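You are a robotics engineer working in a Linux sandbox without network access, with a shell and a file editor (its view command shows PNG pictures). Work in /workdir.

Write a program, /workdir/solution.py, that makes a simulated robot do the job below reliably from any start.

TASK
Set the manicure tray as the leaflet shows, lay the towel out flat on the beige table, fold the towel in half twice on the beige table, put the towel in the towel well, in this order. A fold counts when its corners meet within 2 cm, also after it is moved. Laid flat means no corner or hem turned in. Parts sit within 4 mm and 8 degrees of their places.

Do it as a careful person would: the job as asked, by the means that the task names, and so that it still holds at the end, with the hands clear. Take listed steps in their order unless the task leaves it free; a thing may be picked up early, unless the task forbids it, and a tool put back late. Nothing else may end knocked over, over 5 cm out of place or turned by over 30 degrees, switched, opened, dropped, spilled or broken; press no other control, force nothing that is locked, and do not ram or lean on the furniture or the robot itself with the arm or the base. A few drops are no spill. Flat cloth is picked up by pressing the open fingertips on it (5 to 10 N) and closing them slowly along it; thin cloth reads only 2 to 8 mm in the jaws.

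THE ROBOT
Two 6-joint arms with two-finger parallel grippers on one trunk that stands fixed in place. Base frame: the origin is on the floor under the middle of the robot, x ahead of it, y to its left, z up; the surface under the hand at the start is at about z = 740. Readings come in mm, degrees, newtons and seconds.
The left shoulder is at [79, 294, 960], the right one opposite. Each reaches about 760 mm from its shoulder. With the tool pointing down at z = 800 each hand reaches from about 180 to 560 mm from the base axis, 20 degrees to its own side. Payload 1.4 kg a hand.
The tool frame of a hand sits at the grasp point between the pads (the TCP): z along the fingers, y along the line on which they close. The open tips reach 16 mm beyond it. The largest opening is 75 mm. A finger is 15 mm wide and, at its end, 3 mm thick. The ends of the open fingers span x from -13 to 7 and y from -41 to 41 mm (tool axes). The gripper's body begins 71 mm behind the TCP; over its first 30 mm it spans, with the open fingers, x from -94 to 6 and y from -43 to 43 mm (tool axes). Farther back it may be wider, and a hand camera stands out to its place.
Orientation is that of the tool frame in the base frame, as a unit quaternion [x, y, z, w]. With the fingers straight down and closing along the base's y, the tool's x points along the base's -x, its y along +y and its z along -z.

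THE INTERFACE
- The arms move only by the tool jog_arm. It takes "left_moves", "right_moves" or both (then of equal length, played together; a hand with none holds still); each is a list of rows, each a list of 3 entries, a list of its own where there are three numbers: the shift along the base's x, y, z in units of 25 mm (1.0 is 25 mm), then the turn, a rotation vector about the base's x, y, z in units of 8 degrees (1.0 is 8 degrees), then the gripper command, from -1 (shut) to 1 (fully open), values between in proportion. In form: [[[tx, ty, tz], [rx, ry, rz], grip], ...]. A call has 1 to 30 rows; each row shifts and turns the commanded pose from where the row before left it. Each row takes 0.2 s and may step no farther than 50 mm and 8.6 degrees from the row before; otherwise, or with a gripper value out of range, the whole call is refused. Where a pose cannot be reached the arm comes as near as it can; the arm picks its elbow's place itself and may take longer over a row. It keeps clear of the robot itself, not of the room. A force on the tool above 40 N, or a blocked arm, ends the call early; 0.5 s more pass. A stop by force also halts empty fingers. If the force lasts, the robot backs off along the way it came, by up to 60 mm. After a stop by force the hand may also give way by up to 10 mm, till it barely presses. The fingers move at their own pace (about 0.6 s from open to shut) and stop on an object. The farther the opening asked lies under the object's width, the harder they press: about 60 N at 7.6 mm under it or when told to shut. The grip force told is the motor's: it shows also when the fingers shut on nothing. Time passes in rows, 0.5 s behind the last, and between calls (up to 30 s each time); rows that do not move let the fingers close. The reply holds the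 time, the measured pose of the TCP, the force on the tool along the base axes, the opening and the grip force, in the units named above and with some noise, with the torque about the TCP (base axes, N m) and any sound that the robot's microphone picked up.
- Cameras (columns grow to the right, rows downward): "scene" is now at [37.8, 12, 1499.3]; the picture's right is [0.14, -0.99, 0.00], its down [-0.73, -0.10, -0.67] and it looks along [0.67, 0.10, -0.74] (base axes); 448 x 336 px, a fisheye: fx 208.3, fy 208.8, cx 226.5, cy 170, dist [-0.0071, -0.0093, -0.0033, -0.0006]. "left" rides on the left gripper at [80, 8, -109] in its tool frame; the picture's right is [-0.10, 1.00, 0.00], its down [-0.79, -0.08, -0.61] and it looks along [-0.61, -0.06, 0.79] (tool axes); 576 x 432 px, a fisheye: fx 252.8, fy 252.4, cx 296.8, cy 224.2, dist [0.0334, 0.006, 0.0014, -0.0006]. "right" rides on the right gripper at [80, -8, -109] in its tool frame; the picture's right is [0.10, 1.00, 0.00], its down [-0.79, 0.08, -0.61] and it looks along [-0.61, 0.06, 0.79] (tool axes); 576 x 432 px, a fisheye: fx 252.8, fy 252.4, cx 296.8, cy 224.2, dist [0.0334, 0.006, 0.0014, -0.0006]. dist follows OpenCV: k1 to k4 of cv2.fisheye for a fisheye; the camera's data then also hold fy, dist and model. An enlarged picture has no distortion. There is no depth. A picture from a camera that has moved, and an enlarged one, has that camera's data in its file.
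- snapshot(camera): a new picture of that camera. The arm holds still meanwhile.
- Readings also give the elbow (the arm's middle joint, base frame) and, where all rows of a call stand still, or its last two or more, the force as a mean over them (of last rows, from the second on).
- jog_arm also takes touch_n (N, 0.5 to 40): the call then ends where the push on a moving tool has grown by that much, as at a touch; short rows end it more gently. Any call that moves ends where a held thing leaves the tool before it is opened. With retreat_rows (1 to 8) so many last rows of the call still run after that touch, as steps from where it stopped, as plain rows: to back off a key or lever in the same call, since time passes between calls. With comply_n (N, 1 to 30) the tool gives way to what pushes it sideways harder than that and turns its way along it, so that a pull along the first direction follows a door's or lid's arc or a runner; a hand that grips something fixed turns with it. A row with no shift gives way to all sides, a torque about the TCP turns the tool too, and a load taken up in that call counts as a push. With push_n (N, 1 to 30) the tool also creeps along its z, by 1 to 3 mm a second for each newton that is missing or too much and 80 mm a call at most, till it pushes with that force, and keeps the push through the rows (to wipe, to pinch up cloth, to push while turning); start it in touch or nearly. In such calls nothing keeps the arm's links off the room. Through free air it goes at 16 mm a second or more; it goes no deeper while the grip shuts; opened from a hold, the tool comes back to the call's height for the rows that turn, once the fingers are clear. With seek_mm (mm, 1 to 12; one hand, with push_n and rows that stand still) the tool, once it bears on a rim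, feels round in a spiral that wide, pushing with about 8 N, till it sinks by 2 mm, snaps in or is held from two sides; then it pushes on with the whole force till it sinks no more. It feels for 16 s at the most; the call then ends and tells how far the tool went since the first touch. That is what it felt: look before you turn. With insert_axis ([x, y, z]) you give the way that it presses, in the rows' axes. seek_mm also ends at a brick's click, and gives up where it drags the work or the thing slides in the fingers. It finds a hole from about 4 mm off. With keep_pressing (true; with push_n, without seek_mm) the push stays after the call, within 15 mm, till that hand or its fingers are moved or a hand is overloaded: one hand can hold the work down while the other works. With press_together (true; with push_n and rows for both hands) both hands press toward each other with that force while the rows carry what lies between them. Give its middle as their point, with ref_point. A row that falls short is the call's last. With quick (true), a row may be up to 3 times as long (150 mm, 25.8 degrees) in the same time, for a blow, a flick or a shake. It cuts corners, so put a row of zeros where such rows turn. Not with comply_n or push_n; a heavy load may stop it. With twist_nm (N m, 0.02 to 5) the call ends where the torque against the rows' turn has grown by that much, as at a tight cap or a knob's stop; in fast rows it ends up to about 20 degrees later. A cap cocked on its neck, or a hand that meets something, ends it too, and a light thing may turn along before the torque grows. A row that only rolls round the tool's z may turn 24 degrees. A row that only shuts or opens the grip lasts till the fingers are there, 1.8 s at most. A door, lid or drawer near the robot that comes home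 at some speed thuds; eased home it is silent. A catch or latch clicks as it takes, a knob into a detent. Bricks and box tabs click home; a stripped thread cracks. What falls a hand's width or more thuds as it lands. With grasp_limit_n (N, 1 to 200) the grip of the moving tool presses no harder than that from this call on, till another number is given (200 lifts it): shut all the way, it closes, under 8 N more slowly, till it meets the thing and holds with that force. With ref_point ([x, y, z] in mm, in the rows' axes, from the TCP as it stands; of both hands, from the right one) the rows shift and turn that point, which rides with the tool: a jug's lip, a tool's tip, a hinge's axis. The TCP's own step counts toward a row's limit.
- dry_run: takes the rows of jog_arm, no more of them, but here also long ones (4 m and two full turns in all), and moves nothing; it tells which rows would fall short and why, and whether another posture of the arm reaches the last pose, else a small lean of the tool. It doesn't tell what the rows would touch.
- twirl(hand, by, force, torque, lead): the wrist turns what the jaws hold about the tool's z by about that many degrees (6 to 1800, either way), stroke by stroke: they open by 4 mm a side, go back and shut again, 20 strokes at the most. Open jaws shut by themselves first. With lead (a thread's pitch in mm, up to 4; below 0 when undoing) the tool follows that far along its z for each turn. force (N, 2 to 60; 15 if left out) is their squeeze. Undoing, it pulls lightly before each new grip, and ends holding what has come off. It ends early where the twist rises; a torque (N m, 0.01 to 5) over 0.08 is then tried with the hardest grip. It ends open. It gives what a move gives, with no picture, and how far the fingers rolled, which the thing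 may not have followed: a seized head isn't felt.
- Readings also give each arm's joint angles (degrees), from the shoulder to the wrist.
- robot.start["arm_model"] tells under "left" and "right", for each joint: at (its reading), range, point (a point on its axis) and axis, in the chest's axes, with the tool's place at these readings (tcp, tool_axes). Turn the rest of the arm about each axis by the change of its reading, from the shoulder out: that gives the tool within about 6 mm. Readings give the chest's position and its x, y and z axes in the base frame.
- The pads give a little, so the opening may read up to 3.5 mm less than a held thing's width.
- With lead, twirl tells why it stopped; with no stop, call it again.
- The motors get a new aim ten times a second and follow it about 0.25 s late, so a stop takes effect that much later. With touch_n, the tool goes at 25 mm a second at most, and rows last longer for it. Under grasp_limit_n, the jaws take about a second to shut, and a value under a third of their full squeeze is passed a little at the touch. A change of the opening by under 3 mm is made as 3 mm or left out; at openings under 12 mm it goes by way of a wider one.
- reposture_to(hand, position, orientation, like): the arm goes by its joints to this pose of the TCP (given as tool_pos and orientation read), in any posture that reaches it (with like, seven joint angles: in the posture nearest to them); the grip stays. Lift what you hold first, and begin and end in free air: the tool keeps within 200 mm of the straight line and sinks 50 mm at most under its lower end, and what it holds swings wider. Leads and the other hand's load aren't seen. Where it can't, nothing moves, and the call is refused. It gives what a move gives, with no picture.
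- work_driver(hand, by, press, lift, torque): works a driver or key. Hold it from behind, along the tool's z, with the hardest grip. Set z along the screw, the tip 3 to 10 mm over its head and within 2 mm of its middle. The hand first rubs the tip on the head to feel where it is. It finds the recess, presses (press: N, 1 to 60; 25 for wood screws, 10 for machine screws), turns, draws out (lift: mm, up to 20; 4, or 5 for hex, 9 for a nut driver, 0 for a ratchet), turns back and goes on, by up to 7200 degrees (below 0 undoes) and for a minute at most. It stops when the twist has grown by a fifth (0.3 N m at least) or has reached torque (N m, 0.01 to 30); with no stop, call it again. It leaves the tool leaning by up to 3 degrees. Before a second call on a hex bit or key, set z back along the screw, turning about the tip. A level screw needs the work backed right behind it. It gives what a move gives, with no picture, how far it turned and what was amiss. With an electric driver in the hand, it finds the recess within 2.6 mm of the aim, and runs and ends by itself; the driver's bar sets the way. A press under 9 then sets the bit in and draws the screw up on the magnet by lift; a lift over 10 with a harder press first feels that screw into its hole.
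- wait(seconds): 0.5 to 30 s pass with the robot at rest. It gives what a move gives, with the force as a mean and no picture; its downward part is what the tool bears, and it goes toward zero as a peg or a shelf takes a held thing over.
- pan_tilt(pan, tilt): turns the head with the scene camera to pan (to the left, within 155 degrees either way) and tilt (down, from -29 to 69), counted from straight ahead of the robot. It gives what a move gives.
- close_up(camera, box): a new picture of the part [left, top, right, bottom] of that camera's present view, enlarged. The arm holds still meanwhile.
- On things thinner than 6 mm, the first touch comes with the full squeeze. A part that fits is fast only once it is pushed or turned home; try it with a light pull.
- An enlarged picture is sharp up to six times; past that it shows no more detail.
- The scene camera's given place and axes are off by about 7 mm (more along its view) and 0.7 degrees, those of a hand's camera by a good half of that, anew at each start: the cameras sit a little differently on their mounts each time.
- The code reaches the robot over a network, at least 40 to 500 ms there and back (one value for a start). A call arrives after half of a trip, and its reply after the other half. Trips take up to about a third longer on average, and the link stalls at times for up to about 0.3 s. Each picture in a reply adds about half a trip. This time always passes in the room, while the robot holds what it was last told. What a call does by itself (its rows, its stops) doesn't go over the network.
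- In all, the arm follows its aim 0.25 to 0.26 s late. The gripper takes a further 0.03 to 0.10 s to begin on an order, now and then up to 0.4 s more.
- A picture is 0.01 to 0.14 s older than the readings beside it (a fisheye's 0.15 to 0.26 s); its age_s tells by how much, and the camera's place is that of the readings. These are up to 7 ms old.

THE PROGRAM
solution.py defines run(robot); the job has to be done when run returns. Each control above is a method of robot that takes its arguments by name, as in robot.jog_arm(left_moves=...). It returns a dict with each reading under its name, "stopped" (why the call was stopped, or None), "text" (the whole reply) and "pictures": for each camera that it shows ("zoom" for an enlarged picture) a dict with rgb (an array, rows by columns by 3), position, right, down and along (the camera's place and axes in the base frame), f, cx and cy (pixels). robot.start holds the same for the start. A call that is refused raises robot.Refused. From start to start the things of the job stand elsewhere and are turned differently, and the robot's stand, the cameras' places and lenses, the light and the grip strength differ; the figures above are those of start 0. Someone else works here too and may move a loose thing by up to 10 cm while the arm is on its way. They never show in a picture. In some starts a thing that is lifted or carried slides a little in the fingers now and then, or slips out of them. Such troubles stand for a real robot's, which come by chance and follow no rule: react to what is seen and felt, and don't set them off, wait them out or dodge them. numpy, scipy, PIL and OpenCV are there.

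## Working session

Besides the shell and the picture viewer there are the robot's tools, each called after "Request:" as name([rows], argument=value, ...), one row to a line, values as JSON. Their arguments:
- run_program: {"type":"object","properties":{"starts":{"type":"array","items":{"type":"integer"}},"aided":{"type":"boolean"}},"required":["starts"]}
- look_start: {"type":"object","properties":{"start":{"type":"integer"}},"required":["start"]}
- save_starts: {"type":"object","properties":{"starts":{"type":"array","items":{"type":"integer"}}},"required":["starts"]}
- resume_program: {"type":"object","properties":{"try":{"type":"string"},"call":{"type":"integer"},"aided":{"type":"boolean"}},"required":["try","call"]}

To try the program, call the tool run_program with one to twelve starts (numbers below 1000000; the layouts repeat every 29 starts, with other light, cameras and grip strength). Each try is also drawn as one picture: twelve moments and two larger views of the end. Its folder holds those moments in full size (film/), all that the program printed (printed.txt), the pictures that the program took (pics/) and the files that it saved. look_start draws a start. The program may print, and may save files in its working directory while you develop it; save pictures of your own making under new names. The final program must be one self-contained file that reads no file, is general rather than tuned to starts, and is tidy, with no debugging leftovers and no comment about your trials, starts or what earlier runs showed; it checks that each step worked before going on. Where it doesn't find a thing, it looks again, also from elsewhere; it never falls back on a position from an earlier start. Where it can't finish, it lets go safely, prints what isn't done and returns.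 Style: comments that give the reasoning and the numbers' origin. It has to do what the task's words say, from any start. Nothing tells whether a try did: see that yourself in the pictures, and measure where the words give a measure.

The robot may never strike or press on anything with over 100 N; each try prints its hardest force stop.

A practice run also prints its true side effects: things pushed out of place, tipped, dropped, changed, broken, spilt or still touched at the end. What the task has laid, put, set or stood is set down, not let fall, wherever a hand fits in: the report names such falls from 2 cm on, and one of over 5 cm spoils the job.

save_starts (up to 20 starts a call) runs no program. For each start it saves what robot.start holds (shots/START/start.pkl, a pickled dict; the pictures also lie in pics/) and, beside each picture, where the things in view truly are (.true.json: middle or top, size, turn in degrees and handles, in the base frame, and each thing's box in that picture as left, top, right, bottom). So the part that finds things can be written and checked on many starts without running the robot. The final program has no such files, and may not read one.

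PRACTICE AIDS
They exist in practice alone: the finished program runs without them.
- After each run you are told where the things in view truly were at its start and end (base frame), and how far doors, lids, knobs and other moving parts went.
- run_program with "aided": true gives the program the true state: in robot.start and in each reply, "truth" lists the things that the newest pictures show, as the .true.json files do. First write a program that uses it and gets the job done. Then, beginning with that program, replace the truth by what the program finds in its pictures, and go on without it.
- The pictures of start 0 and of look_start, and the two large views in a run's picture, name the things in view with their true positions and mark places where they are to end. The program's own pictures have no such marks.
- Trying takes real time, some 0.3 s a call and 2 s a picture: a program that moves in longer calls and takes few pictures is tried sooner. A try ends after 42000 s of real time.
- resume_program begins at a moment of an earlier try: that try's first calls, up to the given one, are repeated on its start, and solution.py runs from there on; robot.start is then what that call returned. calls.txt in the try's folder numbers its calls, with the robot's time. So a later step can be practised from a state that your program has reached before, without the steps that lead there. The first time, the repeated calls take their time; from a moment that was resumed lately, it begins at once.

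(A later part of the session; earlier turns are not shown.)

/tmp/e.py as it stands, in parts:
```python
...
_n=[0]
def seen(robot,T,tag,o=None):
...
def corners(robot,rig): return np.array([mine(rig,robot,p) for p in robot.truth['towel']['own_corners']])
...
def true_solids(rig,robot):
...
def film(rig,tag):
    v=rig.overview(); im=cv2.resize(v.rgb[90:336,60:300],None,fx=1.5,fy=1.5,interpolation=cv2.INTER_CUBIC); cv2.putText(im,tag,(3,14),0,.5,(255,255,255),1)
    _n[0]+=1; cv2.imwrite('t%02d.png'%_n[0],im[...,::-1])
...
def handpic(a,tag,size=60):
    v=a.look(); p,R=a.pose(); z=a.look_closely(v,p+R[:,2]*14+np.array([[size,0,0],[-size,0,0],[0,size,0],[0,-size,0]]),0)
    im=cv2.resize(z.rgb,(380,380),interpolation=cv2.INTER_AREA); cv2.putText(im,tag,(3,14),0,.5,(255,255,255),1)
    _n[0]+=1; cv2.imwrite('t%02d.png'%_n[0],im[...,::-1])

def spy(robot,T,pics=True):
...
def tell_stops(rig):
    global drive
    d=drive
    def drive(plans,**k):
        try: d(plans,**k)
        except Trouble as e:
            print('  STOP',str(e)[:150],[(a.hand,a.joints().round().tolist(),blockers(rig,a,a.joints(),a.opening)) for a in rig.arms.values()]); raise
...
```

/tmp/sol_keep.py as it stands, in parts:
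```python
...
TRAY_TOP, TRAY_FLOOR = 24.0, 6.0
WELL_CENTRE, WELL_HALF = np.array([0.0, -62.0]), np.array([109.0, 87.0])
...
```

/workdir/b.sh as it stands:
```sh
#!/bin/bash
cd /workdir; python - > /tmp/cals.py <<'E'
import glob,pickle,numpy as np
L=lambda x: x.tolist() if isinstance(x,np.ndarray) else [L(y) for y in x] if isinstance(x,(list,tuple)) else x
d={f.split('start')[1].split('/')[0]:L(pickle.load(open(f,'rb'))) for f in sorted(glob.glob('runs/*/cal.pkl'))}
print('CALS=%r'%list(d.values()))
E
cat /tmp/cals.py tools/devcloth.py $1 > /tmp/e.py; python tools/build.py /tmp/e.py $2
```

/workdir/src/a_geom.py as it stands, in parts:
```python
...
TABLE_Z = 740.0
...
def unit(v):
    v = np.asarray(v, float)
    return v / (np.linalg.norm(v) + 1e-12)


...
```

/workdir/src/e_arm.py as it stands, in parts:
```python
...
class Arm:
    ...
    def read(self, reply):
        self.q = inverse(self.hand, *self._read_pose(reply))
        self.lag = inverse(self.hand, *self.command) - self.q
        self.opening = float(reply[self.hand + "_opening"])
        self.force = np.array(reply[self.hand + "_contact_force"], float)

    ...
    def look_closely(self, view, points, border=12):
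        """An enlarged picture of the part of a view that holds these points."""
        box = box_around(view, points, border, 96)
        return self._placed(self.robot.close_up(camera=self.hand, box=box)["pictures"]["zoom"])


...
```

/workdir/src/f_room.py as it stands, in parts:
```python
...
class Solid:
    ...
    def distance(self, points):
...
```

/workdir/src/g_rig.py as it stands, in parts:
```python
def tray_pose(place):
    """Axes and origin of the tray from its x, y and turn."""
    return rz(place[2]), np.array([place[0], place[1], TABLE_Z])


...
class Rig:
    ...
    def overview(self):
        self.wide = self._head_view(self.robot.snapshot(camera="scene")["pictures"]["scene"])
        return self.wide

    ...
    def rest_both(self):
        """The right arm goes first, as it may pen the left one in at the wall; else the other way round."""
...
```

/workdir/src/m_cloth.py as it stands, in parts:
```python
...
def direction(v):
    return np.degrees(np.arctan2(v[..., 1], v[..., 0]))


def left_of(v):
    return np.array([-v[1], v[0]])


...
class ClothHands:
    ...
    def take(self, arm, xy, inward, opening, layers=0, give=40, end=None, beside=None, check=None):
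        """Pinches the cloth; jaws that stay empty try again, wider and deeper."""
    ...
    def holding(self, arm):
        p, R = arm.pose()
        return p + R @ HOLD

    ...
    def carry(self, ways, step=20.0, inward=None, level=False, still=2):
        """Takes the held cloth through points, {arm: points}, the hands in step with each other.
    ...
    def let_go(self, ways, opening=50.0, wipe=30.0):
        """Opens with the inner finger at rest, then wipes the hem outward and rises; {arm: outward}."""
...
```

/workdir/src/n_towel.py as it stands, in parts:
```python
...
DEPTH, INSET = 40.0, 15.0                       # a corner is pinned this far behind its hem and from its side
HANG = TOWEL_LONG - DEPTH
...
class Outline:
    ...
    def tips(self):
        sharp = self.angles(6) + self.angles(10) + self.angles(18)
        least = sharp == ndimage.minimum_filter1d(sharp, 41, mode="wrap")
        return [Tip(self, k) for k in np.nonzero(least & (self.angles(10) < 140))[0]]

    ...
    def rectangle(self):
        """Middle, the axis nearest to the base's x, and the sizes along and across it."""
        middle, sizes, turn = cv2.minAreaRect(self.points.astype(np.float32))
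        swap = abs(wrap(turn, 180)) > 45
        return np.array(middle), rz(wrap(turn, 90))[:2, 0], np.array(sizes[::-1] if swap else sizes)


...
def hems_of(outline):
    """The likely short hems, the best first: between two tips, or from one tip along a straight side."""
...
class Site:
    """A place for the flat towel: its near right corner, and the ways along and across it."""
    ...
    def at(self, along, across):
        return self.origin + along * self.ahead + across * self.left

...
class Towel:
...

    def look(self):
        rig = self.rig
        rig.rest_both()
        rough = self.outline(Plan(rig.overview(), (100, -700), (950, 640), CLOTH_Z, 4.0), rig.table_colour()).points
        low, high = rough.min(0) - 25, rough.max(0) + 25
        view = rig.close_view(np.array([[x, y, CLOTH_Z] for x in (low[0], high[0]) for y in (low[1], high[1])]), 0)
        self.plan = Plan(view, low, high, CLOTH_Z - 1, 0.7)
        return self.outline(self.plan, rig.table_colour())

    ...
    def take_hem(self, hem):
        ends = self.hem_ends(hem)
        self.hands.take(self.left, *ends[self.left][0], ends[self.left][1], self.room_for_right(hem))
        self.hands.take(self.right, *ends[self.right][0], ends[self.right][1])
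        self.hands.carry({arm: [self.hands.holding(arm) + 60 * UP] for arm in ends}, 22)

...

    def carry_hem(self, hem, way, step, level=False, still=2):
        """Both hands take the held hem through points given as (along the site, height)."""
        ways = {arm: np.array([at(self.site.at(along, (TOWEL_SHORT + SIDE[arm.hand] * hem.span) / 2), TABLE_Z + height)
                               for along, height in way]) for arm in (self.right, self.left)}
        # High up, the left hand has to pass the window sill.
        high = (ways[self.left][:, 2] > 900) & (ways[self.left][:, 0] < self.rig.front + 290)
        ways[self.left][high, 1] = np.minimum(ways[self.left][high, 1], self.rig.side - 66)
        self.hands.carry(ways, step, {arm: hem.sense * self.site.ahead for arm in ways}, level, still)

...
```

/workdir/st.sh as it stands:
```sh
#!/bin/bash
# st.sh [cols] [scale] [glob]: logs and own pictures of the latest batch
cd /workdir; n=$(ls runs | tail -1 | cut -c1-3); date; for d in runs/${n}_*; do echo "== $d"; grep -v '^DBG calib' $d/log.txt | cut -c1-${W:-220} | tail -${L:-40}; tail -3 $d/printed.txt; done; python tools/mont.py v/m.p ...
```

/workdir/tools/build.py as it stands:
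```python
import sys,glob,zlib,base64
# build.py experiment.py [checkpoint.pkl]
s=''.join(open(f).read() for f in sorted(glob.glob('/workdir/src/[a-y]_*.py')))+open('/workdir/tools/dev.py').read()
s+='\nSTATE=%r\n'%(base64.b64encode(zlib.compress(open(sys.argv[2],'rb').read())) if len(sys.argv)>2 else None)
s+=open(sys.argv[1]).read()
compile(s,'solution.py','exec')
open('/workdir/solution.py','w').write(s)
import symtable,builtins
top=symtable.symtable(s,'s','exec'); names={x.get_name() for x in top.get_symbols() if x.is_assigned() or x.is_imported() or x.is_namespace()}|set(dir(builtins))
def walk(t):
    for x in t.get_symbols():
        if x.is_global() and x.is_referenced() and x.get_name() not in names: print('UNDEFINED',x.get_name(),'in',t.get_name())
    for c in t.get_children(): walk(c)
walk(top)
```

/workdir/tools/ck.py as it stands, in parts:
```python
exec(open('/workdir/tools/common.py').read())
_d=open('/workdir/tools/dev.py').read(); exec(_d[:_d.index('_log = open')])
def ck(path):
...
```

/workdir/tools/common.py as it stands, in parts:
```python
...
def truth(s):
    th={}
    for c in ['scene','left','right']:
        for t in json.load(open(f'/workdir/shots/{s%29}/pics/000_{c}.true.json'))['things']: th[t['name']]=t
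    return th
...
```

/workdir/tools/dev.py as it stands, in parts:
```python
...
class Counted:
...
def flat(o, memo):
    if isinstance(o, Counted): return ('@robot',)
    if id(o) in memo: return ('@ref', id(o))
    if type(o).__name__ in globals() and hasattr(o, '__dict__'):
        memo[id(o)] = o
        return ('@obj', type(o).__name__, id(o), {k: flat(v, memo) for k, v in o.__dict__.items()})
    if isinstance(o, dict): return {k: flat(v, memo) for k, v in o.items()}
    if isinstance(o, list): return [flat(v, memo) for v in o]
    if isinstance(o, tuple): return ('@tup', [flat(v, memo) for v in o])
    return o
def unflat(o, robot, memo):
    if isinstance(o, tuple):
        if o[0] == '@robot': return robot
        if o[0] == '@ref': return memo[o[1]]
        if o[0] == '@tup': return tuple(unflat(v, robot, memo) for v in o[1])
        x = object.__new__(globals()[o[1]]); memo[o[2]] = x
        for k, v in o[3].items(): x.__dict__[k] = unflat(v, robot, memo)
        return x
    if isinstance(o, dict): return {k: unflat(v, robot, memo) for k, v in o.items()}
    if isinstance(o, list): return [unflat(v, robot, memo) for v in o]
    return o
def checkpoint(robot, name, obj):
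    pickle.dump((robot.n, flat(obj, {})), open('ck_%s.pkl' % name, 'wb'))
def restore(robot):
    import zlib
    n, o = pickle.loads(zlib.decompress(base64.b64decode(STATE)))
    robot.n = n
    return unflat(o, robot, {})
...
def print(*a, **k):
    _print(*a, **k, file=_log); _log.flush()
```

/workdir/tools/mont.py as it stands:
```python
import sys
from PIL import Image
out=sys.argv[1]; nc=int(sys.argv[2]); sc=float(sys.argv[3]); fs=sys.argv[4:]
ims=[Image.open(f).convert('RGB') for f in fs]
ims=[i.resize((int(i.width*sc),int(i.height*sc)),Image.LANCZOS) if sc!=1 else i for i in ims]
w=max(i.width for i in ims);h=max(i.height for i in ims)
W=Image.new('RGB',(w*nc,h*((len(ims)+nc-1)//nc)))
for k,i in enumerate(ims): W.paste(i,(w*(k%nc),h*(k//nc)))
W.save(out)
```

View /workdir/v/m.png

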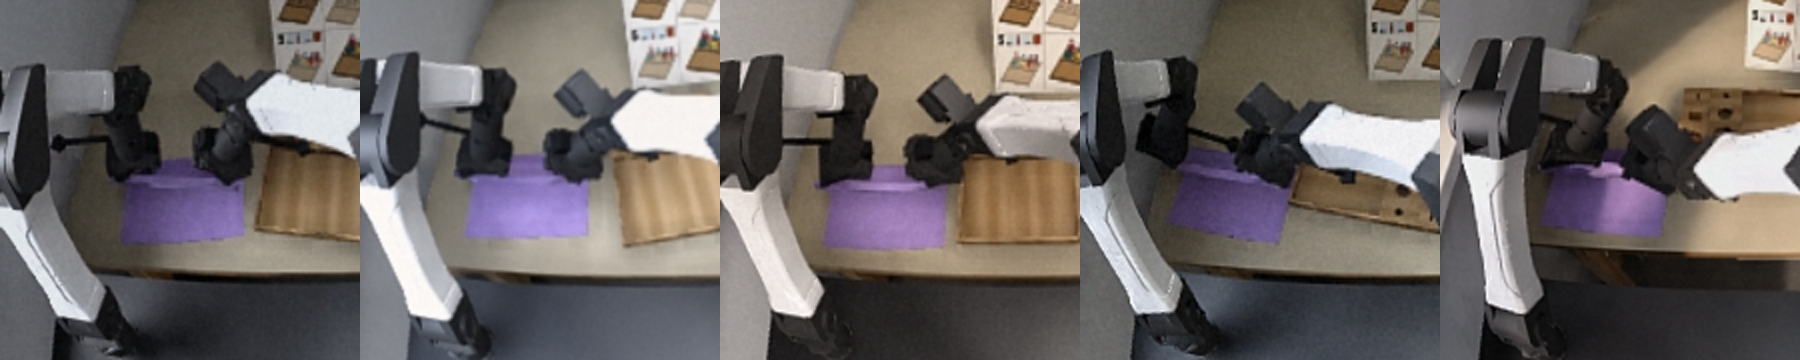

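```bash
cd /workdir && python - <<'E'
import re
s=open('src/n_towel.py').read()
s=s.replace('''    def look(self):
        rig = self.rig
        rig.rest_both()
        rough''','''    def look(self):
        self.rig.rest_both()
        return self.see()

    def see(self):
        rig = self.rig
        rough''')
s=s.replace('''    def carry_hem(self, hem, way, step, level=False, still=2):
        """Both hands take the held hem through points given as (along the site, height)."""
        ways = {arm: np.array([at(self.site.at(along,''','''    def carry_hem(self, hem, way, step, level=False, still=2, site=None):
        """Both hands take the held hem through points given as (along the site, height)."""
        site = site or self.site
        ways = {arm: np.array([at(site.at(along,''')
s=s.replace("self.hands.carry(ways, step, {arm: hem.sense * self.site.ahead for arm in ways}, level, still)","self.hands.carry(ways, step, {arm: hem.sense * site.ahead for arm in ways}, level, still)")
open('src/n_towel.py','w').write(s)
E
cat > exp20.py <<'E'
def rel(robot,rig,tag):
    rig.overview(); c=corners(robot,rig); print(tag,'call',robot.n,c.astype(int).tolist(),'top',robot.truth['towel']['top_z']); return c
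def fold1(robot,rig,T,o,way,shift=-6):
    H=T.hands; a,b=T.left,T.right; S=T.site
    hem=min([h for h in hems_of(o) if h.crisp==2],key=lambda h:h.holds[0][0]@S.ahead); T.take_hem(hem)
    T.carry_hem(hem,[(40,HANG+45),(-10,HANG+45)],24,still=4)
    T.carry_hem(hem,[(0,HANG+10),(120,HANG-45),(225,122),(205,132)],14,True)
    o=T.see(); seen(robot,T,'apex',o); checkpoint(robot,'%d'%robot.n,T); return hem,o
def finish1(robot,rig,T,hem,o,way,shift):
    H=T.hands; a,b=T.left,T.right; S=T.site
    r,l=[min([x for x in o.tips() if x.crisp],key=lambda x:np.linalg.norm(x.xy-S.at(15,v))).xy for v in (0,260)]; print('seen',r,l)
    e=unit(l-r); n=-left_of(e); F=Site((r+l)/2+(shift-130)*e,n)
    T.carry_hem(hem,way,10,True,site=F); rel(robot,rig,'placed'); print([H.holding(x) for x in (b,a)])
    H.let_go({b:-n,a:-n}); T.last='fold1'
def gaps4(robot,rig):
    c=corners(robot,rig); return spatial.distance.pdist(c[:,:2]).round()
def run(robot):
    robot=Counted(robot); rig=restore(robot); T=Towel(rig); tell_stops(rig); spy(robot,T,False)
    try:
        o=T.look(); hem,o=fold1(robot,rig,T,o,0)
        finish1(robot,rig,T,hem,o,[(170,128),(110,86),(DEPTH+14,34),(DEPTH,14)],-6); o=T.look(); print('gaps',gaps4(robot,rig))
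    except Trouble as e: print('TROUBLE',e)
E
python - <<'E'
import re
s=open('/workdir/tools/dev.py').read()
s=s.replace("    if isinstance(o, dict): return {k: flat(v, memo) for k, v in o.items()}\n    if isinstance(o, list): return [flat","    if isinstance(o, dict): return ('@dict', [(flat(k, memo), flat(v, memo)) for k, v in o.items()])\n    if isinstance(o, list): return [flat")
s=s.replace("{k: flat(v, memo) for k, v in o.__dict__.items()})","{k: flat(v, memo) for k, v in o.__dict__.items() if not callable(v)})")
s=s.replace("        if o[0] == '@tup':","        if o[0] == '@dict': return dict([(unflat(k, robot, memo), unflat(v, robot, memo)) for k, v in o[1]])\n        if o[0] == '@tup':")
open('/workdir/tools/dev.py','w').write(s)
E
./b.sh exp20.py runs/028_start19/ck_60.pkl
```

```text
(no output)
```

Request:
resume_program(try="runs/028_start19", call=60, aided=true)

```text
start 19: the program ran to its end; ended at 264 s after 32 calls; force stops 0; side effects: none; picture: runs/029_start19/film.png
truly, at the start (base frame, mm): manicure tray middle [430.0, -27.0, 752.0], turned -97.0 degrees; hand lotion bottle middle [353.0, -473.0, 789.0], turned -71.0 degrees; cleanser bottle middle [503.0, -442.0, 782.0], turned 173.0 degrees; shine block middle [339.0, -259.0, 790.0], turned 156.0 degrees; salon file middle [523.0, -215.0, 805.0], turned -90.0 degrees; soaking cup middle [265.0, -266.0, 769.0], turned -77.0 degrees; cuticle cream jar middle [468.0, -218.0, 770.0], turned -88.0 degrees; dappen pot middle [557.0, -302.0, 766.0], turned -144.0 degrees; cuticle pusher middle [375.0, -295.0, 806.0], turned -90.0 degrees; towel middle [460.0, 303.0, 762.0], its own corners [[560.0, 357.0, 744.0], [469.0, 311.0, 743.0], [300.0, 265.0, 758.0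], [513.0, 375.0, 754.0]], 29% lying open; beige table top [627.0, -390.0, 740.0], turned -90.0 degrees; towel well top [368.0, -19.0, 746.0], turned -97.0 degrees; manicure board middle [410.0, -255.0, 754.0], turned -90.0 degrees
truly, at the end (base frame, mm): manicure tray middle [430.0, -27.0, 752.0], turned -97.0 degrees; hand lotion bottle middle [353.0, -473.0, 789.0], turned -71.0 degrees; cleanser bottle middle [503.0, -442.0, 782.0], turned 173.0 degrees; shine block middle [339.0, -259.0, 790.0], turned 156.0 degrees; salon file middle [523.0, -215.0, 805.0], turned -90.0 degrees; soaking cup middle [265.0, -266.0, 769.0], turned -77.0 degrees; cuticle cream jar middle [468.0, -218.0, 770.0], turned -88.0 degrees; dappen pot middle [557.0, -302.0, 766.0], turned -144.0 degrees; cuticle pusher middle [375.0, -295.0, 806.0], turned -90.0 degrees; towel middle [348.0, 257.0, 746.0], its own corners [[283.0, 382.0, 749.0], [278.0, 132.0, 749.0], [272.0, 124.0, 743.0], [257.0, 378.0, 743.0]], 52% lying open; beige table top [627.0, -390.0, 740.0], turned -90.0 degrees; towel well top [368.0, -19.0, 746.0], turned -97.0 degrees
```

```bash
cd /workdir && ./st.sh 4 1
```

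```text
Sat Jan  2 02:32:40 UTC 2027
== runs/029_start19
None call 62 t 176 [[257, 398, 745], [249, 149, 743], [583, 132, 748], [589, 388, 747]] open 1.0 top 750.0 sides [249 334 256 332] area 866
 pinch left [296.3 379.3] L 1 op 54.0 cost 3 yaw -84 tilt 10 -> 4.3
 pinch right [289.5 154.9] L 1 op 54.0 cost 4 yaw 87 tilt 10 -> 4.0
apex call 82 t 235 [[444, 397, 871], [448, 151, 857], [282, 120, 743], [257, 375, 743]] open 0.59 top 884.0 sides [246 203 256 227] area 755
seen [283.6 120.7] [256.3 374. ]
placed call 85 [[293, 378, 758], [330, 137, 754], [279, 119, 743], [256, 375, 743]] top 777.0
[array([330.9, 143.3, 759.1]), array([301.8, 357.7, 753.3])]
fold1 call 92 t 262 [[280, 383, 749], [275, 133, 749], [269, 125, 743], [254, 379, 743]] open 0.52 top 765.0 sides [250  11 254  26] area 448
gaps [250. 258.  26.  10. 247. 254.]
```

View /workdir/v/m.png

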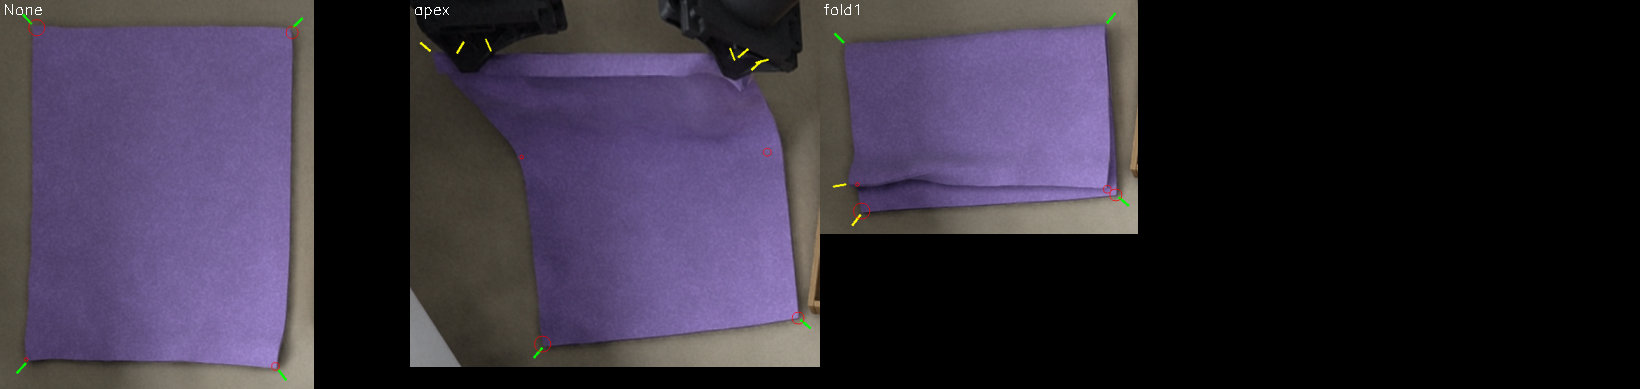

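```bash
cd /workdir && ls runs/029_start19 runs/029_start19/pics; cat runs/029_start19/calls.txt | tail -34 | tr '\n' ';'
```

```text
runs/029_start19:
calls.txt
ck_62.pkl
ck_82.pkl
ck_92.pkl
film
film.png
log.txt
pics
printed.txt
solution.py
t01.pkl
t01.png
t02.pkl
t02.png
t03.pkl
t03.png

runs/029_start19/pics:
082_zoom.json
082_zoom.png
083_scene.json
083_scene.png
084_zoom.json
084_zoom.png
107_scene.json
107_scene.png
108_zoom.json
108_zoom.png
111_scene.json
111_scene.png
118_scene.json
118_scene.png
119_zoom.json
119_zoom.png
59 175.9 s snapshot;60 176.8 s close_up;61 178.8 s snapshot;62 179.9 s close_up;63 181.4 s dry_run;64 187.4 s jog_arm;65 189.3 s jog_arm;66 190.7 s jog_arm;67 192.1 s jog_arm;68 197.7 s jog_arm;69 198.3 s dry_run;70 204.8 s jog_arm;71 206.9 s jog_arm;72 208.4 s jog_arm;73 214.2 s jog_arm;74 214.8 s dry_run;75 217.4 s jog_arm;76 219.2 s dry_run;77 224.8 s jog_arm;78 227.1 s dry_run;79 231.3 s jog_arm;80 235.3 s jog_arm;81 235.8 s snapshot;82 236.9 s close_up;83 239.6 s dry_run;84 245.7 s jog_arm;85 246.3 s snapshot;86 249.9 s jog_arm;87 250.5 s dry_run;88 256.5 s jog_arm;89 257.0 s dry_run;90 262.4 s jog_arm;91 262.9 s snapshot;92 264.0 s close_up;
```

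```bash
cd /workdir && cat > exp21.py <<'E'
def rel(robot,rig,tag):
    rig.overview(); c=corners(robot,rig); print(tag,'call',robot.n,c.astype(int).tolist(),'top',robot.truth['towel']['top_z']); return c
class Hm: span=230.0; sense=1.0
def report(c,n):
    e=left_of(n); lo=[2,3] if c[2,2]+c[3,2]<c[0,2]+c[1,2] else [0,1]
    for k in lo: d=(c[3-k]-c[k])[:2]; print('  top-bottom along %.0f across %.0f'%(d@n,d@e),'at',c[k,:2])
def finish1(robot,rig,T,hem,o,way,shift,wipe):
    H=T.hands; a,b=T.left,T.right; S=T.site
    r,l=[min([x for x in o.tips() if x.crisp],key=lambda x:np.linalg.norm(x.xy-S.at(15,v))).xy for v in (0,260)]; print('seen',r,l)
    e=unit(l-r); n=-left_of(e); F=Site((r+l)/2+(shift-130)*e,n)
    T.carry_hem(hem,way,10,True,site=F); rel(robot,rig,'placed'); print([H.holding(x) for x in (b,a)]); handpic(a,'L');handpic(b,'R')
    H.let_go({b:-n,a:-n},50,wipe); T.last='fold1'; report(rel(robot,rig,'end'),n); seen(robot,T,'end',T.see())
def run(robot):
    robot=Counted(robot); T=restore(robot); rig=T.rig; tell_stops(rig)
    try:
        finish1(robot,rig,T,Hm,T.see(),[(170,128),(110,86),(DEPTH+6,34)],-6,0)
    except Trouble as e: print('TROUBLE',e)
E
./b.sh exp21.py runs/029_start19/ck_82.pkl
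```

```text
(no output)
```

Request:
resume_program(try="runs/029_start19", call=82, aided=true)

```text
start 19: the program ran to its end; ended at 257 s after 13 calls; force stops 0; side effects: none; picture: runs/030_start19/film.png
truly, at the start (base frame, mm): manicure tray middle [430.0, -27.0, 752.0], turned -97.0 degrees; hand lotion bottle middle [353.0, -473.0, 789.0], turned -71.0 degrees; cleanser bottle middle [503.0, -442.0, 782.0], turned 173.0 degrees; shine block middle [339.0, -259.0, 790.0], turned 156.0 degrees; salon file middle [523.0, -215.0, 805.0], turned -90.0 degrees; soaking cup middle [265.0, -266.0, 769.0], turned -77.0 degrees; cuticle cream jar middle [468.0, -218.0, 770.0], turned -88.0 degrees; dappen pot middle [557.0, -302.0, 766.0], turned -144.0 degrees; cuticle pusher middle [375.0, -295.0, 806.0], turned -90.0 degrees; towel middle [460.0, 303.0, 762.0], its own corners [[560.0, 357.0, 744.0], [469.0, 311.0, 743.0], [300.0, 265.0, 758.0], [513.0, 375.0, 754.0]], 29% lying open; beige table top [627.0, -390.0, 740.0], turned -90.0 degrees; towel well top [368.0, -19.0, 746.0], turned -97.0 degrees; manicure board middle [410.0, -255.0, 754.0], turned -90.0 degrees
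truly, at the end (base frame, mm): manicure tray middle [430.0, -27.0, 752.0], turned -97.0 degrees; hand lotion bottle middle [353.0, -473.0, 789.0], turned -71.0 degrees; cleanser bottle middle [503.0, -442.0, 782.0], turned 173.0 degrees; soaking cup middle [265.0, -266.0, 769.0], turned -77.0 degrees; towel middle [356.0, 254.0, 746.0], its own corners [[275.0, 374.0, 753.0], [294.0, 126.0, 749.0], [285.0, 119.0, 743.0], [260.0, 374.0, 743.0]], 52% lying open; beige table top [627.0, -390.0, 740.0], turned -90.0 degrees; towel well top [368.0, -19.0, 746.0], turned -97.0 degrees; manicure board middle [410.0, -255.0, 754.0], turned -90.0 degrees
```

```bash
cd /workdir && ./st.sh 4 1
```

```text
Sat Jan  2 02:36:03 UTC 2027
== runs/030_start19
seen [284.1 120.3] [255.4 373.4]
placed call 87 [[296, 378, 775], [332, 130, 767], [282, 120, 743], [257, 375, 743]] top 789.0
[array([333.3, 136.2, 772. ]), array([305.1, 358. , 770.4])]
end call 93 [[272, 375, 753], [291, 127, 749], [282, 120, 743], [257, 375, 743]] top 761.0
  top-bottom along 10 across 6 at [283.  120.8]
  top-bottom along 15 across -2 at [257.4 375.7]
end call 95 t 254 [[272, 375, 753], [291, 127, 749], [282, 120, 743], [257, 375, 743]] open 0.52 top 761.0 sides [248  12 256  18] area 236
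```

View /workdir/v/m.png

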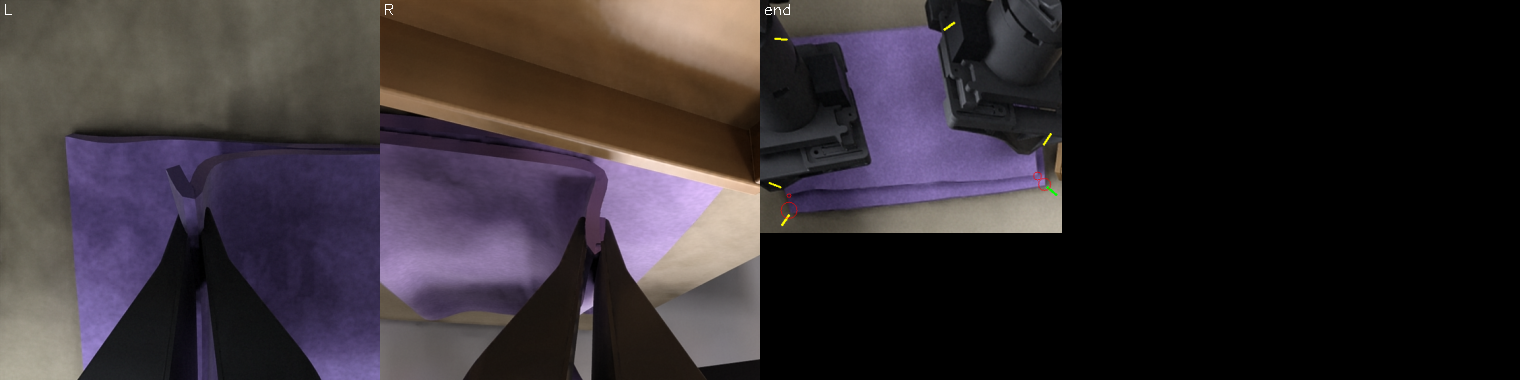

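```bash
cd /workdir && python - <<'E'
s=open('exp21.py').read()
s=s[:s.index('def run')]
s=s.replace("; handpic(a,'L');handpic(b,'R')","").replace("; seen(robot,T,'end',T.see())","").replace('span=230.0','span=236.0')
s+='''
def gaps4(robot,rig):
    c=corners(robot,rig); return spatial.distance.pdist(c[:,:2]).round()
def side_pic(T,xy,tag):
    a=T.left; v=a.look(); z=a.look_closely(v,at(xy,755)+np.array([[110,0,0],[-110,0,0],[0,110,0],[0,-110,0]]),0)
    im=cv2.resize(z.rgb,(380,380),interpolation=cv2.INTER_AREA); cv2.putText(im,tag,(3,14),0,.5,(255,255,255),1)
    _n[0]+=1; cv2.imwrite('t%02d.png'%_n[0],im[...,::-1])
def fold2(robot,rig,T,o,k,way,d=44):
    H=T.hands; a=T.left; mid,n,(L,W)=o.rectangle(); e=left_of(n); print('packet',L,W); mid=mid+(k-L/2)*n; r=W/2-d
    p=lambda s,z: at(mid+s*e,TABLE_Z+z); H.take(a,mid+r*e,-e,d+14,2,10); rel(robot,rig,'pinched')
    H.carry({a:[p(s,z) for s,z in way(r)]},10,{a:-e},True); rel(robot,rig,'placed'); print(H.holding(a),p(*way(r)[-1])); handpic(a,'fold2',120)
    H.let_go({a:-e},50,0); T.last='fold2'; rel(robot,rig,'end')
'''
open('lib21.py','w').write(s)
open('exp21.py','w').write(s+'''
def run(robot):
    robot=Counted(robot); T=restore(robot); rig=T.rig; tell_stops(rig); spy(robot,T,False)
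    try:
        finish1(robot,rig,T,Hm,T.see(),[(166,130),(104,86),(DEPTH-6,34)],-7,0); o=T.look()
        fold2(robot,rig,T,o,70,lambda r:[(.8*r,30),(0,r+14),(-.55*r,.45*r+30),(-r-6,44)]); o=T.look(); print(gaps4(robot,rig))
    except Trouble as e: print('TROUBLE',e)
''')
E
./b.sh exp21.py runs/029_start19/ck_82.pkl
```

```text
(no output)
```

Request:
resume_program(try="runs/029_start19", call=82, aided=true)

```text
start 19: the program ran to its end; ended at 307 s after 29 calls; force stops 0; side effects: none; picture: runs/031_start19/film.png
truly, at the start (base frame, mm): manicure tray middle [430.0, -27.0, 752.0], turned -97.0 degrees; hand lotion bottle middle [353.0, -473.0, 789.0], turned -71.0 degrees; cleanser bottle middle [503.0, -442.0, 782.0], turned 173.0 degrees; shine block middle [339.0, -259.0, 790.0], turned 156.0 degrees; salon file middle [523.0, -215.0, 805.0], turned -90.0 degrees; soaking cup middle [265.0, -266.0, 769.0], turned -77.0 degrees; cuticle cream jar middle [468.0, -218.0, 770.0], turned -88.0 degrees; dappen pot middle [557.0, -302.0, 766.0], turned -144.0 degrees; cuticle pusher middle [375.0, -295.0, 806.0], turned -90.0 degrees; towel middle [460.0, 303.0, 762.0], its own corners [[560.0, 357.0, 744.0], [469.0, 311.0, 743.0], [300.0, 265.0, 758.0], [513.0, 375.0, 754.0]], 29% lying open; beige table top [627.0, -390.0, 740.0], turned -90.0 degrees; towel well top [368.0, -19.0, 746.0], turned -97.0 degrees; manicure board middle [410.0, -255.0, 754.0], turned -90.0 degrees
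truly, at the end (base frame, mm): manicure tray middle [430.0, -27.0, 752.0], turned -97.0 degrees; hand lotion bottle middle [353.0, -473.0, 789.0], turned -71.0 degrees; cleanser bottle middle [503.0, -442.0, 782.0], turned 173.0 degrees; shine block middle [339.0, -259.0, 790.0], turned 156.0 degrees; salon file middle [523.0, -215.0, 805.0], turned -90.0 degrees; soaking cup middle [265.0, -266.0, 769.0], turned -77.0 degrees; cuticle cream jar middle [468.0, -218.0, 770.0], turned -88.0 degrees; dappen pot middle [557.0, -302.0, 766.0], turned -144.0 degrees; towel middle [357.0, 183.0, 754.0], its own corners [[299.0, 100.0, 772.0], [277.0, 129.0, 748.0], [283.0, 124.0, 743.0], [293.0, 116.0, 776.0]], 28% lying open; beige table top [627.0, -390.0, 740.0], turned -90.0 degrees; towel well top [368.0, -19.0, 746.0], turned -97.0 degrees
```

```bash
cd /workdir && ./st.sh 4 1
```

```text
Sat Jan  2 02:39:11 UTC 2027
== runs/031_start19
seen [283.5 120.5] [255.6 373.8]
placed call 87 [[286, 376, 774], [320, 127, 767], [282, 120, 743], [257, 375, 743]] top 789.0
[array([320.8, 133.3, 772. ]), array([294.7, 356.1, 770.4])]
end call 89 [[260, 374, 751], [280, 125, 749], [282, 120, 743], [257, 375, 743]] top 759.0
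  top-bottom along -1 across 5 at [283.  120.8]
  top-bottom along 3 across -1 at [257.4 375.7]
fold1 call 95 t 264 [[260, 374, 751], [280, 125, 749], [282, 120, 743], [257, 375, 743]] open 0.52 top 759.0 sides [249   8 256   8] area 441
packet 172.0416259765625 264.67974853515625
 pinch left [325.8 343.5] L 2 op 58.0 cost 2 yaw 6 tilt 0 -> 8.7
pinched call 100 [[273, 375, 771], [278, 131, 749], [280, 126, 743], [273, 380, 743]] top 773.0
placed call 103 [[292, 154, 818], [278, 130, 749], [280, 125, 743], [294, 188, 789]] top 818.0
[342.9 161.  784.5] [344.4 161.8 784. ]
end call 107 [[297, 101, 772], [274, 130, 748], [280, 125, 743], [290, 117, 776]] top 776.0
fold2 call 111 t 304 [[297, 101, 772], [274, 130, 748], [280, 125, 743], [290, 117, 776]] open 0.28 top 776.0 sides [43  9 35 17] area 247
[36. 29. 17.  8. 21. 13.]
```

View /workdir/v/m.png

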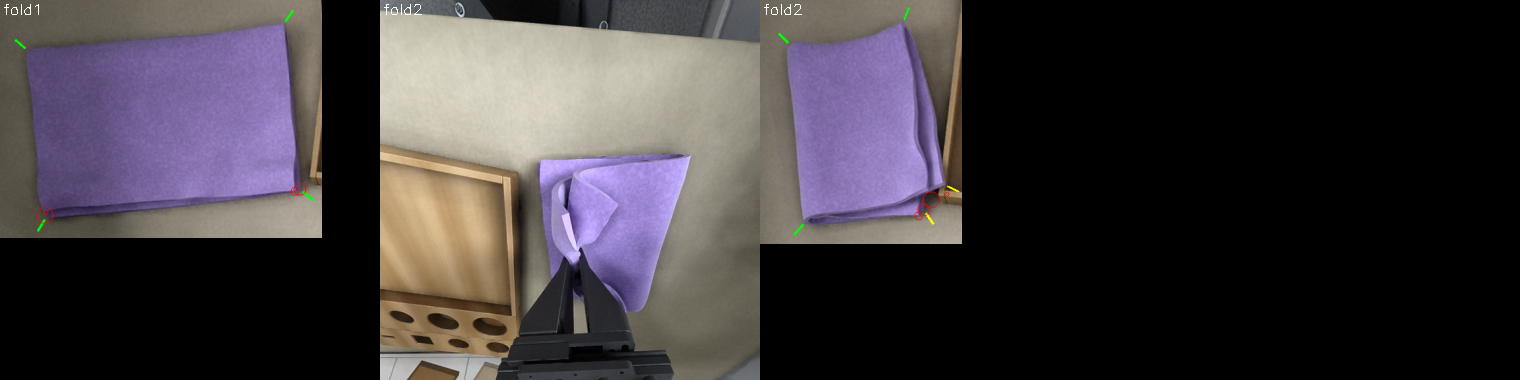

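```bash
cd /workdir && cat > e.sh <<'E'
#!/bin/bash
# e.sh lib ck "body"
cd /workdir; { cat $1; echo "def run(robot):
    robot=Counted(robot); rig=restore(robot); T=rig if isinstance(rig,Towel) else Towel(rig); rig=T.rig; tell_stops(rig); spy(robot,T,False)
    try:
        $3
    except Trouble as e: print('TROUBLE',e)"; } > /tmp/exp.py; ./b.sh /tmp/exp.py $2
E
chmod +x e.sh; ./e.sh lib21.py runs/031_start19/ck_95.pkl "fold2(robot,rig,T,T.see(),38,lambda r:[(.8*r,30),(0,r+14),(-.55*r,.45*r+30),(-r+4,44)]); o=T.look(); print(gaps4(robot,rig))"
```

```text
(no output)
```

Request:
resume_program(try="runs/031_start19", call=95, aided=true)

```text
start 19: the program ran to its end; ended at 306 s after 19 calls; force stops 0; side effects: none; picture: runs/032_start19/film.png
truly, at the start (base frame, mm): manicure tray middle [430.0, -27.0, 752.0], turned -97.0 degrees; hand lotion bottle middle [353.0, -473.0, 789.0], turned -71.0 degrees; cleanser bottle middle [503.0, -442.0, 782.0], turned 173.0 degrees; shine block middle [339.0, -259.0, 790.0], turned 156.0 degrees; salon file middle [523.0, -215.0, 805.0], turned -90.0 degrees; soaking cup middle [265.0, -266.0, 769.0], turned -77.0 degrees; cuticle cream jar middle [468.0, -218.0, 770.0], turned -88.0 degrees; dappen pot middle [557.0, -302.0, 766.0], turned -144.0 degrees; cuticle pusher middle [375.0, -295.0, 806.0], turned -90.0 degrees; towel middle [460.0, 303.0, 762.0], its own corners [[560.0, 357.0, 744.0], [469.0, 311.0, 743.0], [300.0, 265.0, 758.0], [513.0, 375.0, 754.0]], 29% lying open; beige table top [627.0, -390.0, 740.0], turned -90.0 degrees; towel well top [368.0, -19.0, 746.0], turned -97.0 degrees; manicure board middle [410.0, -255.0, 754.0], turned -90.0 degrees
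truly, at the end (base frame, mm): manicure tray middle [430.0, -27.0, 752.0], turned -97.0 degrees; hand lotion bottle middle [353.0, -473.0, 789.0], turned -71.0 degrees; cleanser bottle middle [503.0, -442.0, 782.0], turned 173.0 degrees; shine block middle [339.0, -259.0, 790.0], turned 156.0 degrees; salon file middle [523.0, -215.0, 805.0], turned -90.0 degrees; soaking cup middle [265.0, -266.0, 769.0], turned -77.0 degrees; cuticle cream jar middle [468.0, -218.0, 770.0], turned -88.0 degrees; dappen pot middle [557.0, -302.0, 766.0], turned -144.0 degrees; towel middle [355.0, 190.0, 753.0], its own corners [[294.0, 112.0, 755.0], [276.0, 128.0, 747.0], [281.0, 123.0, 743.0], [287.0, 129.0, 765.0]], 27% lying open; beige table top [627.0, -390.0, 740.0], turned -90.0 degrees; towel well top [368.0, -19.0, 746.0], turned -97.0 degrees
```

```bash
cd /workdir && ./st.sh 4 1
```

```text
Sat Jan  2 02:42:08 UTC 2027
== runs/032_start19
packet 172.1103057861328 264.8017578125
 pinch left [294.  340.2] L 2 op 58.0 cost 2 yaw 6 tilt 0 -> 9.0
pinched call 103 [[264, 362, 769], [277, 130, 749], [278, 125, 743], [268, 361, 750]] top 769.0
placed call 106 [[293, 158, 813], [276, 129, 749], [278, 124, 743], [287, 173, 796]] top 813.0
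[309.8 166.9 784.8] [311.6 168.3 784. ]
end call 110 [[291, 113, 755], [273, 129, 747], [278, 124, 743], [284, 130, 765]] top 778.0
fold2 call 114 t 303 [[291, 113, 755], [273, 129, 747], [278, 124, 743], [284, 130, 765]] open 0.27 top 778.0 sides [25  8 23 20] area 242
[24. 17. 18.  7. 11.  8.]
```

View /workdir/v/m.png

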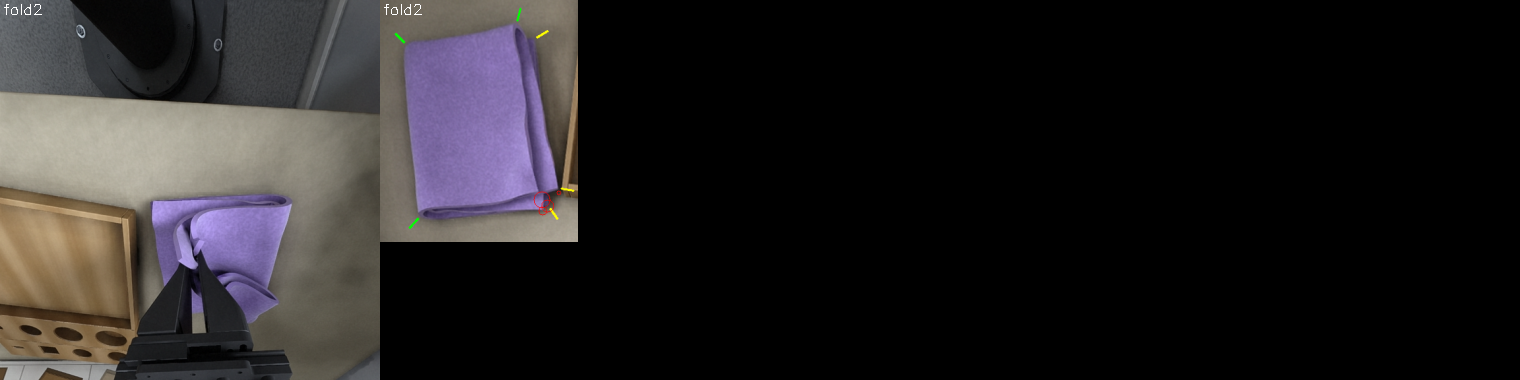

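```bash
cd /workdir && cat >> lib21.py <<'E'
def stack(robot,rig):
    c=corners(robot,rig); print('gaps',spatial.distance.pdist(c[:,:2]).round(),(c-c[2]).round().tolist())
def transfer(robot,rig,T,o,d=48,inset=30,rel_h=38):
    H=T.hands; a=T.left; mid,n,(L,W)=o.rectangle(); e=left_of(n); print('packet',L,W); R,p0=tray_pose(rig.tray); well=(p0+R@np.r_[WELL_CENTRE,0])[:2]; U=R[:2,0]; V=left_of(U)
    true_solids(rig,robot); own=np.array([d-L/2,inset-W/2]); xy=mid+own[0]*n+own[1]*e; end=well+own[0]*U+own[1]*V
    H.take(a,xy,n,d+14,4,10,(end,U)); rel(robot,rig,'pinched'); tip=well+(L/2-10)*U+(W/2-10)*V; hang=np.hypot(L-d,W-inset); F=TABLE_Z+TRAY_FLOOR
    far=mid+L/2*n+W/2*e; way=lambda a,b,t: a+(b-a)*t
    H.carry({a:[at(way(xy,far,.1),790),at(way(xy,far,.7),TABLE_Z+hang+10),at(way(xy,far,.7),TABLE_Z+hang+140)]},14,{a:n},still=3); film(rig,'hang'); print(corners(robot,rig).astype(int).tolist(),robot.truth['towel']['centre'],a.opening); checkpoint(robot,'%d'%robot.n,T)
    H.carry({a:[at(tip,F+hang+135),at(tip,F+hang+15)]},16,{a:U},True,still=4); film(rig,'over'); print(robot.truth['towel']['centre'],tip)
    H.carry({a:[at(way(tip,end,.3),F+hang*.85),at(way(tip,end,.75),F+hang*.42),at(end,F+rel_h)]},10,{a:U},True); film(rig,'down'); H.let_go({a:-U},50,0); T.last='moved'; print('well',well,direction(U))
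E
./e.sh lib21.py runs/032_start19/ck_114.pkl "transfer(robot,rig,T,T.see()); o=T.look(); stack(robot,rig)"
```

```text
(no output)
```

Request:
resume_program(try="runs/032_start19", call=114, aided=true)

```text
start 19: the program ran to its end; ended at 367 s after 24 calls; force stops 0; side effects: none; picture: runs/033_start19/film.png
truly, at the start (base frame, mm): manicure tray middle [430.0, -27.0, 752.0], turned -97.0 degrees; hand lotion bottle middle [353.0, -473.0, 789.0], turned -71.0 degrees; cleanser bottle middle [503.0, -442.0, 782.0], turned 173.0 degrees; shine block middle [339.0, -259.0, 790.0], turned 156.0 degrees; salon file middle [523.0, -215.0, 805.0], turned -90.0 degrees; soaking cup middle [265.0, -266.0, 769.0], turned -77.0 degrees; cuticle cream jar middle [468.0, -218.0, 770.0], turned -88.0 degrees; dappen pot middle [557.0, -302.0, 766.0], turned -144.0 degrees; cuticle pusher middle [375.0, -295.0, 806.0], turned -90.0 degrees; towel middle [460.0, 303.0, 762.0], its own corners [[560.0, 357.0, 744.0], [469.0, 311.0, 743.0], [300.0, 265.0, 758.0], [513.0, 375.0, 754.0]], 29% lying open; beige table top [627.0, -390.0, 740.0], turned -90.0 degrees; towel well top [368.0, -19.0, 746.0], turned -97.0 degrees; manicure board middle [410.0, -255.0, 754.0], turned -90.0 degrees
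truly, at the end (base frame, mm): manicure tray middle [430.0, -27.0, 752.0], turned -97.0 degrees; hand lotion bottle middle [353.0, -473.0, 789.0], turned -71.0 degrees; cleanser bottle middle [503.0, -442.0, 782.0], turned 173.0 degrees; shine block middle [339.0, -259.0, 790.0], turned 156.0 degrees; salon file middle [523.0, -215.0, 805.0], turned -90.0 degrees; soaking cup middle [265.0, -266.0, 769.0], turned -77.0 degrees; cuticle cream jar middle [468.0, -218.0, 770.0], turned -88.0 degrees; dappen pot middle [557.0, -302.0, 766.0], turned -144.0 degrees; towel middle [387.0, -9.0, 764.0], its own corners [[307.0, 50.0, 773.0], [325.0, 65.0, 759.0], [317.0, 58.0, 760.0], [326.0, 60.0, 784.0]], 24% lying open; beige table top [627.0, -390.0, 740.0], turned -90.0 degrees; towel well top [368.0, -19.0, 746.0], turned -97.0 degrees
```

```bash
cd /workdir && ./st.sh 4 1
```

```text
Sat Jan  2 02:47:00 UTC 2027
== runs/033_start19
packet 187.4517822265625 142.06626892089844
 pinch left [321.9 146.9] L 4 op 62.0 cost 18 yaw 86 tilt 10 -> 11.5
pinched call 122 [[300, 108, 768], [301, 129, 752], [303, 127, 748], [299, 128, 780]] top 782.0
[[402, 205, 1062], [403, 226, 1050], [405, 225, 1046], [400, 220, 1077]] [419.0, 276.0, 1008.0] 10.5
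[455.0, -122.0, 920.0] [ 417.3 -107.9]
well [366.8 -17.5] -96.86928183011922
moved call 138 t 364 [[305, 51, 773], [323, 66, 759], [315, 59, 760], [324, 61, 784]] open 0.24 top 790.0 sides [27 10 25 24] area 212
gaps [23. 13. 21. 11.  5.  9.] [[-10.0, -8.0, 13.0], [8.0, 7.0, -1.0], [0.0, 0.0, 0.0], [9.0, 2.0, 24.0]]
```

View /workdir/v/m.png

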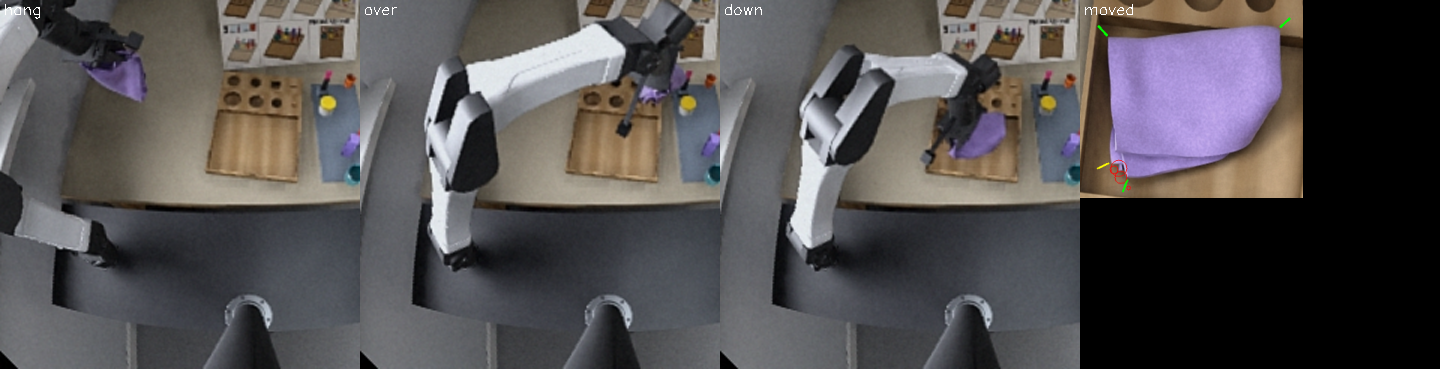

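```bash
cd /workdir && cat >> lib21.py <<'E'
def transfer2(robot,rig,T,o,d=48,inset=40,rel_h=38,extra=0):
    H=T.hands; a=T.left; mid,n,(L,W)=o.rectangle(); e=left_of(n); print('packet',L,W); R,p0=tray_pose(rig.tray); well=(p0+R@np.r_[WELL_CENTRE,0])[:2]; U=R[:2,0]; V=left_of(U)
    true_solids(rig,robot); own=np.array([d-L/2,inset-W/2]); xy=mid+own[0]*n+own[1]*e; end=well+own[0]*U+own[1]*V
    H.take(a,xy,n,d+14,4,10,(end,U)); rel(robot,rig,'pinched'); hang=L-d; F=TABLE_Z+TRAY_FLOOR
    H.carry({a:[at(xy+15*n,790),at(xy+.7*hang*n,TABLE_Z+hang+10),at(xy+.7*hang*n,TABLE_Z+hang+150)]},14,{a:n},True,still=3); handpic(a,'hang',140); print(corners(robot,rig).astype(int).tolist(),robot.truth['towel']['centre'],H.holding(a),a.opening); checkpoint(robot,'%d'%robot.n,T)
    H.carry({a:[at(end+(hang+extra)*U,F+hang+145),at(end+(hang+extra)*U,F+hang+35)]},16,{a:U},True,still=4); film(rig,'over'); print(robot.truth['towel']['centre'],H.holding(a))
    H.carry({a:[at(end+hang*.85*U,F+hang),at(end+hang*.35*U,F+hang*.55),at(end,F+rel_h)]},10,{a:U},True); film(rig,'down'); H.let_go({a:-U},50,0); T.last='moved'; print('well',well,direction(U))
E
./e.sh lib21.py runs/032_start19/ck_114.pkl "transfer2(robot,rig,T,T.see()); o=T.look(); stack(robot,rig)"
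```

```text
(no output)
```

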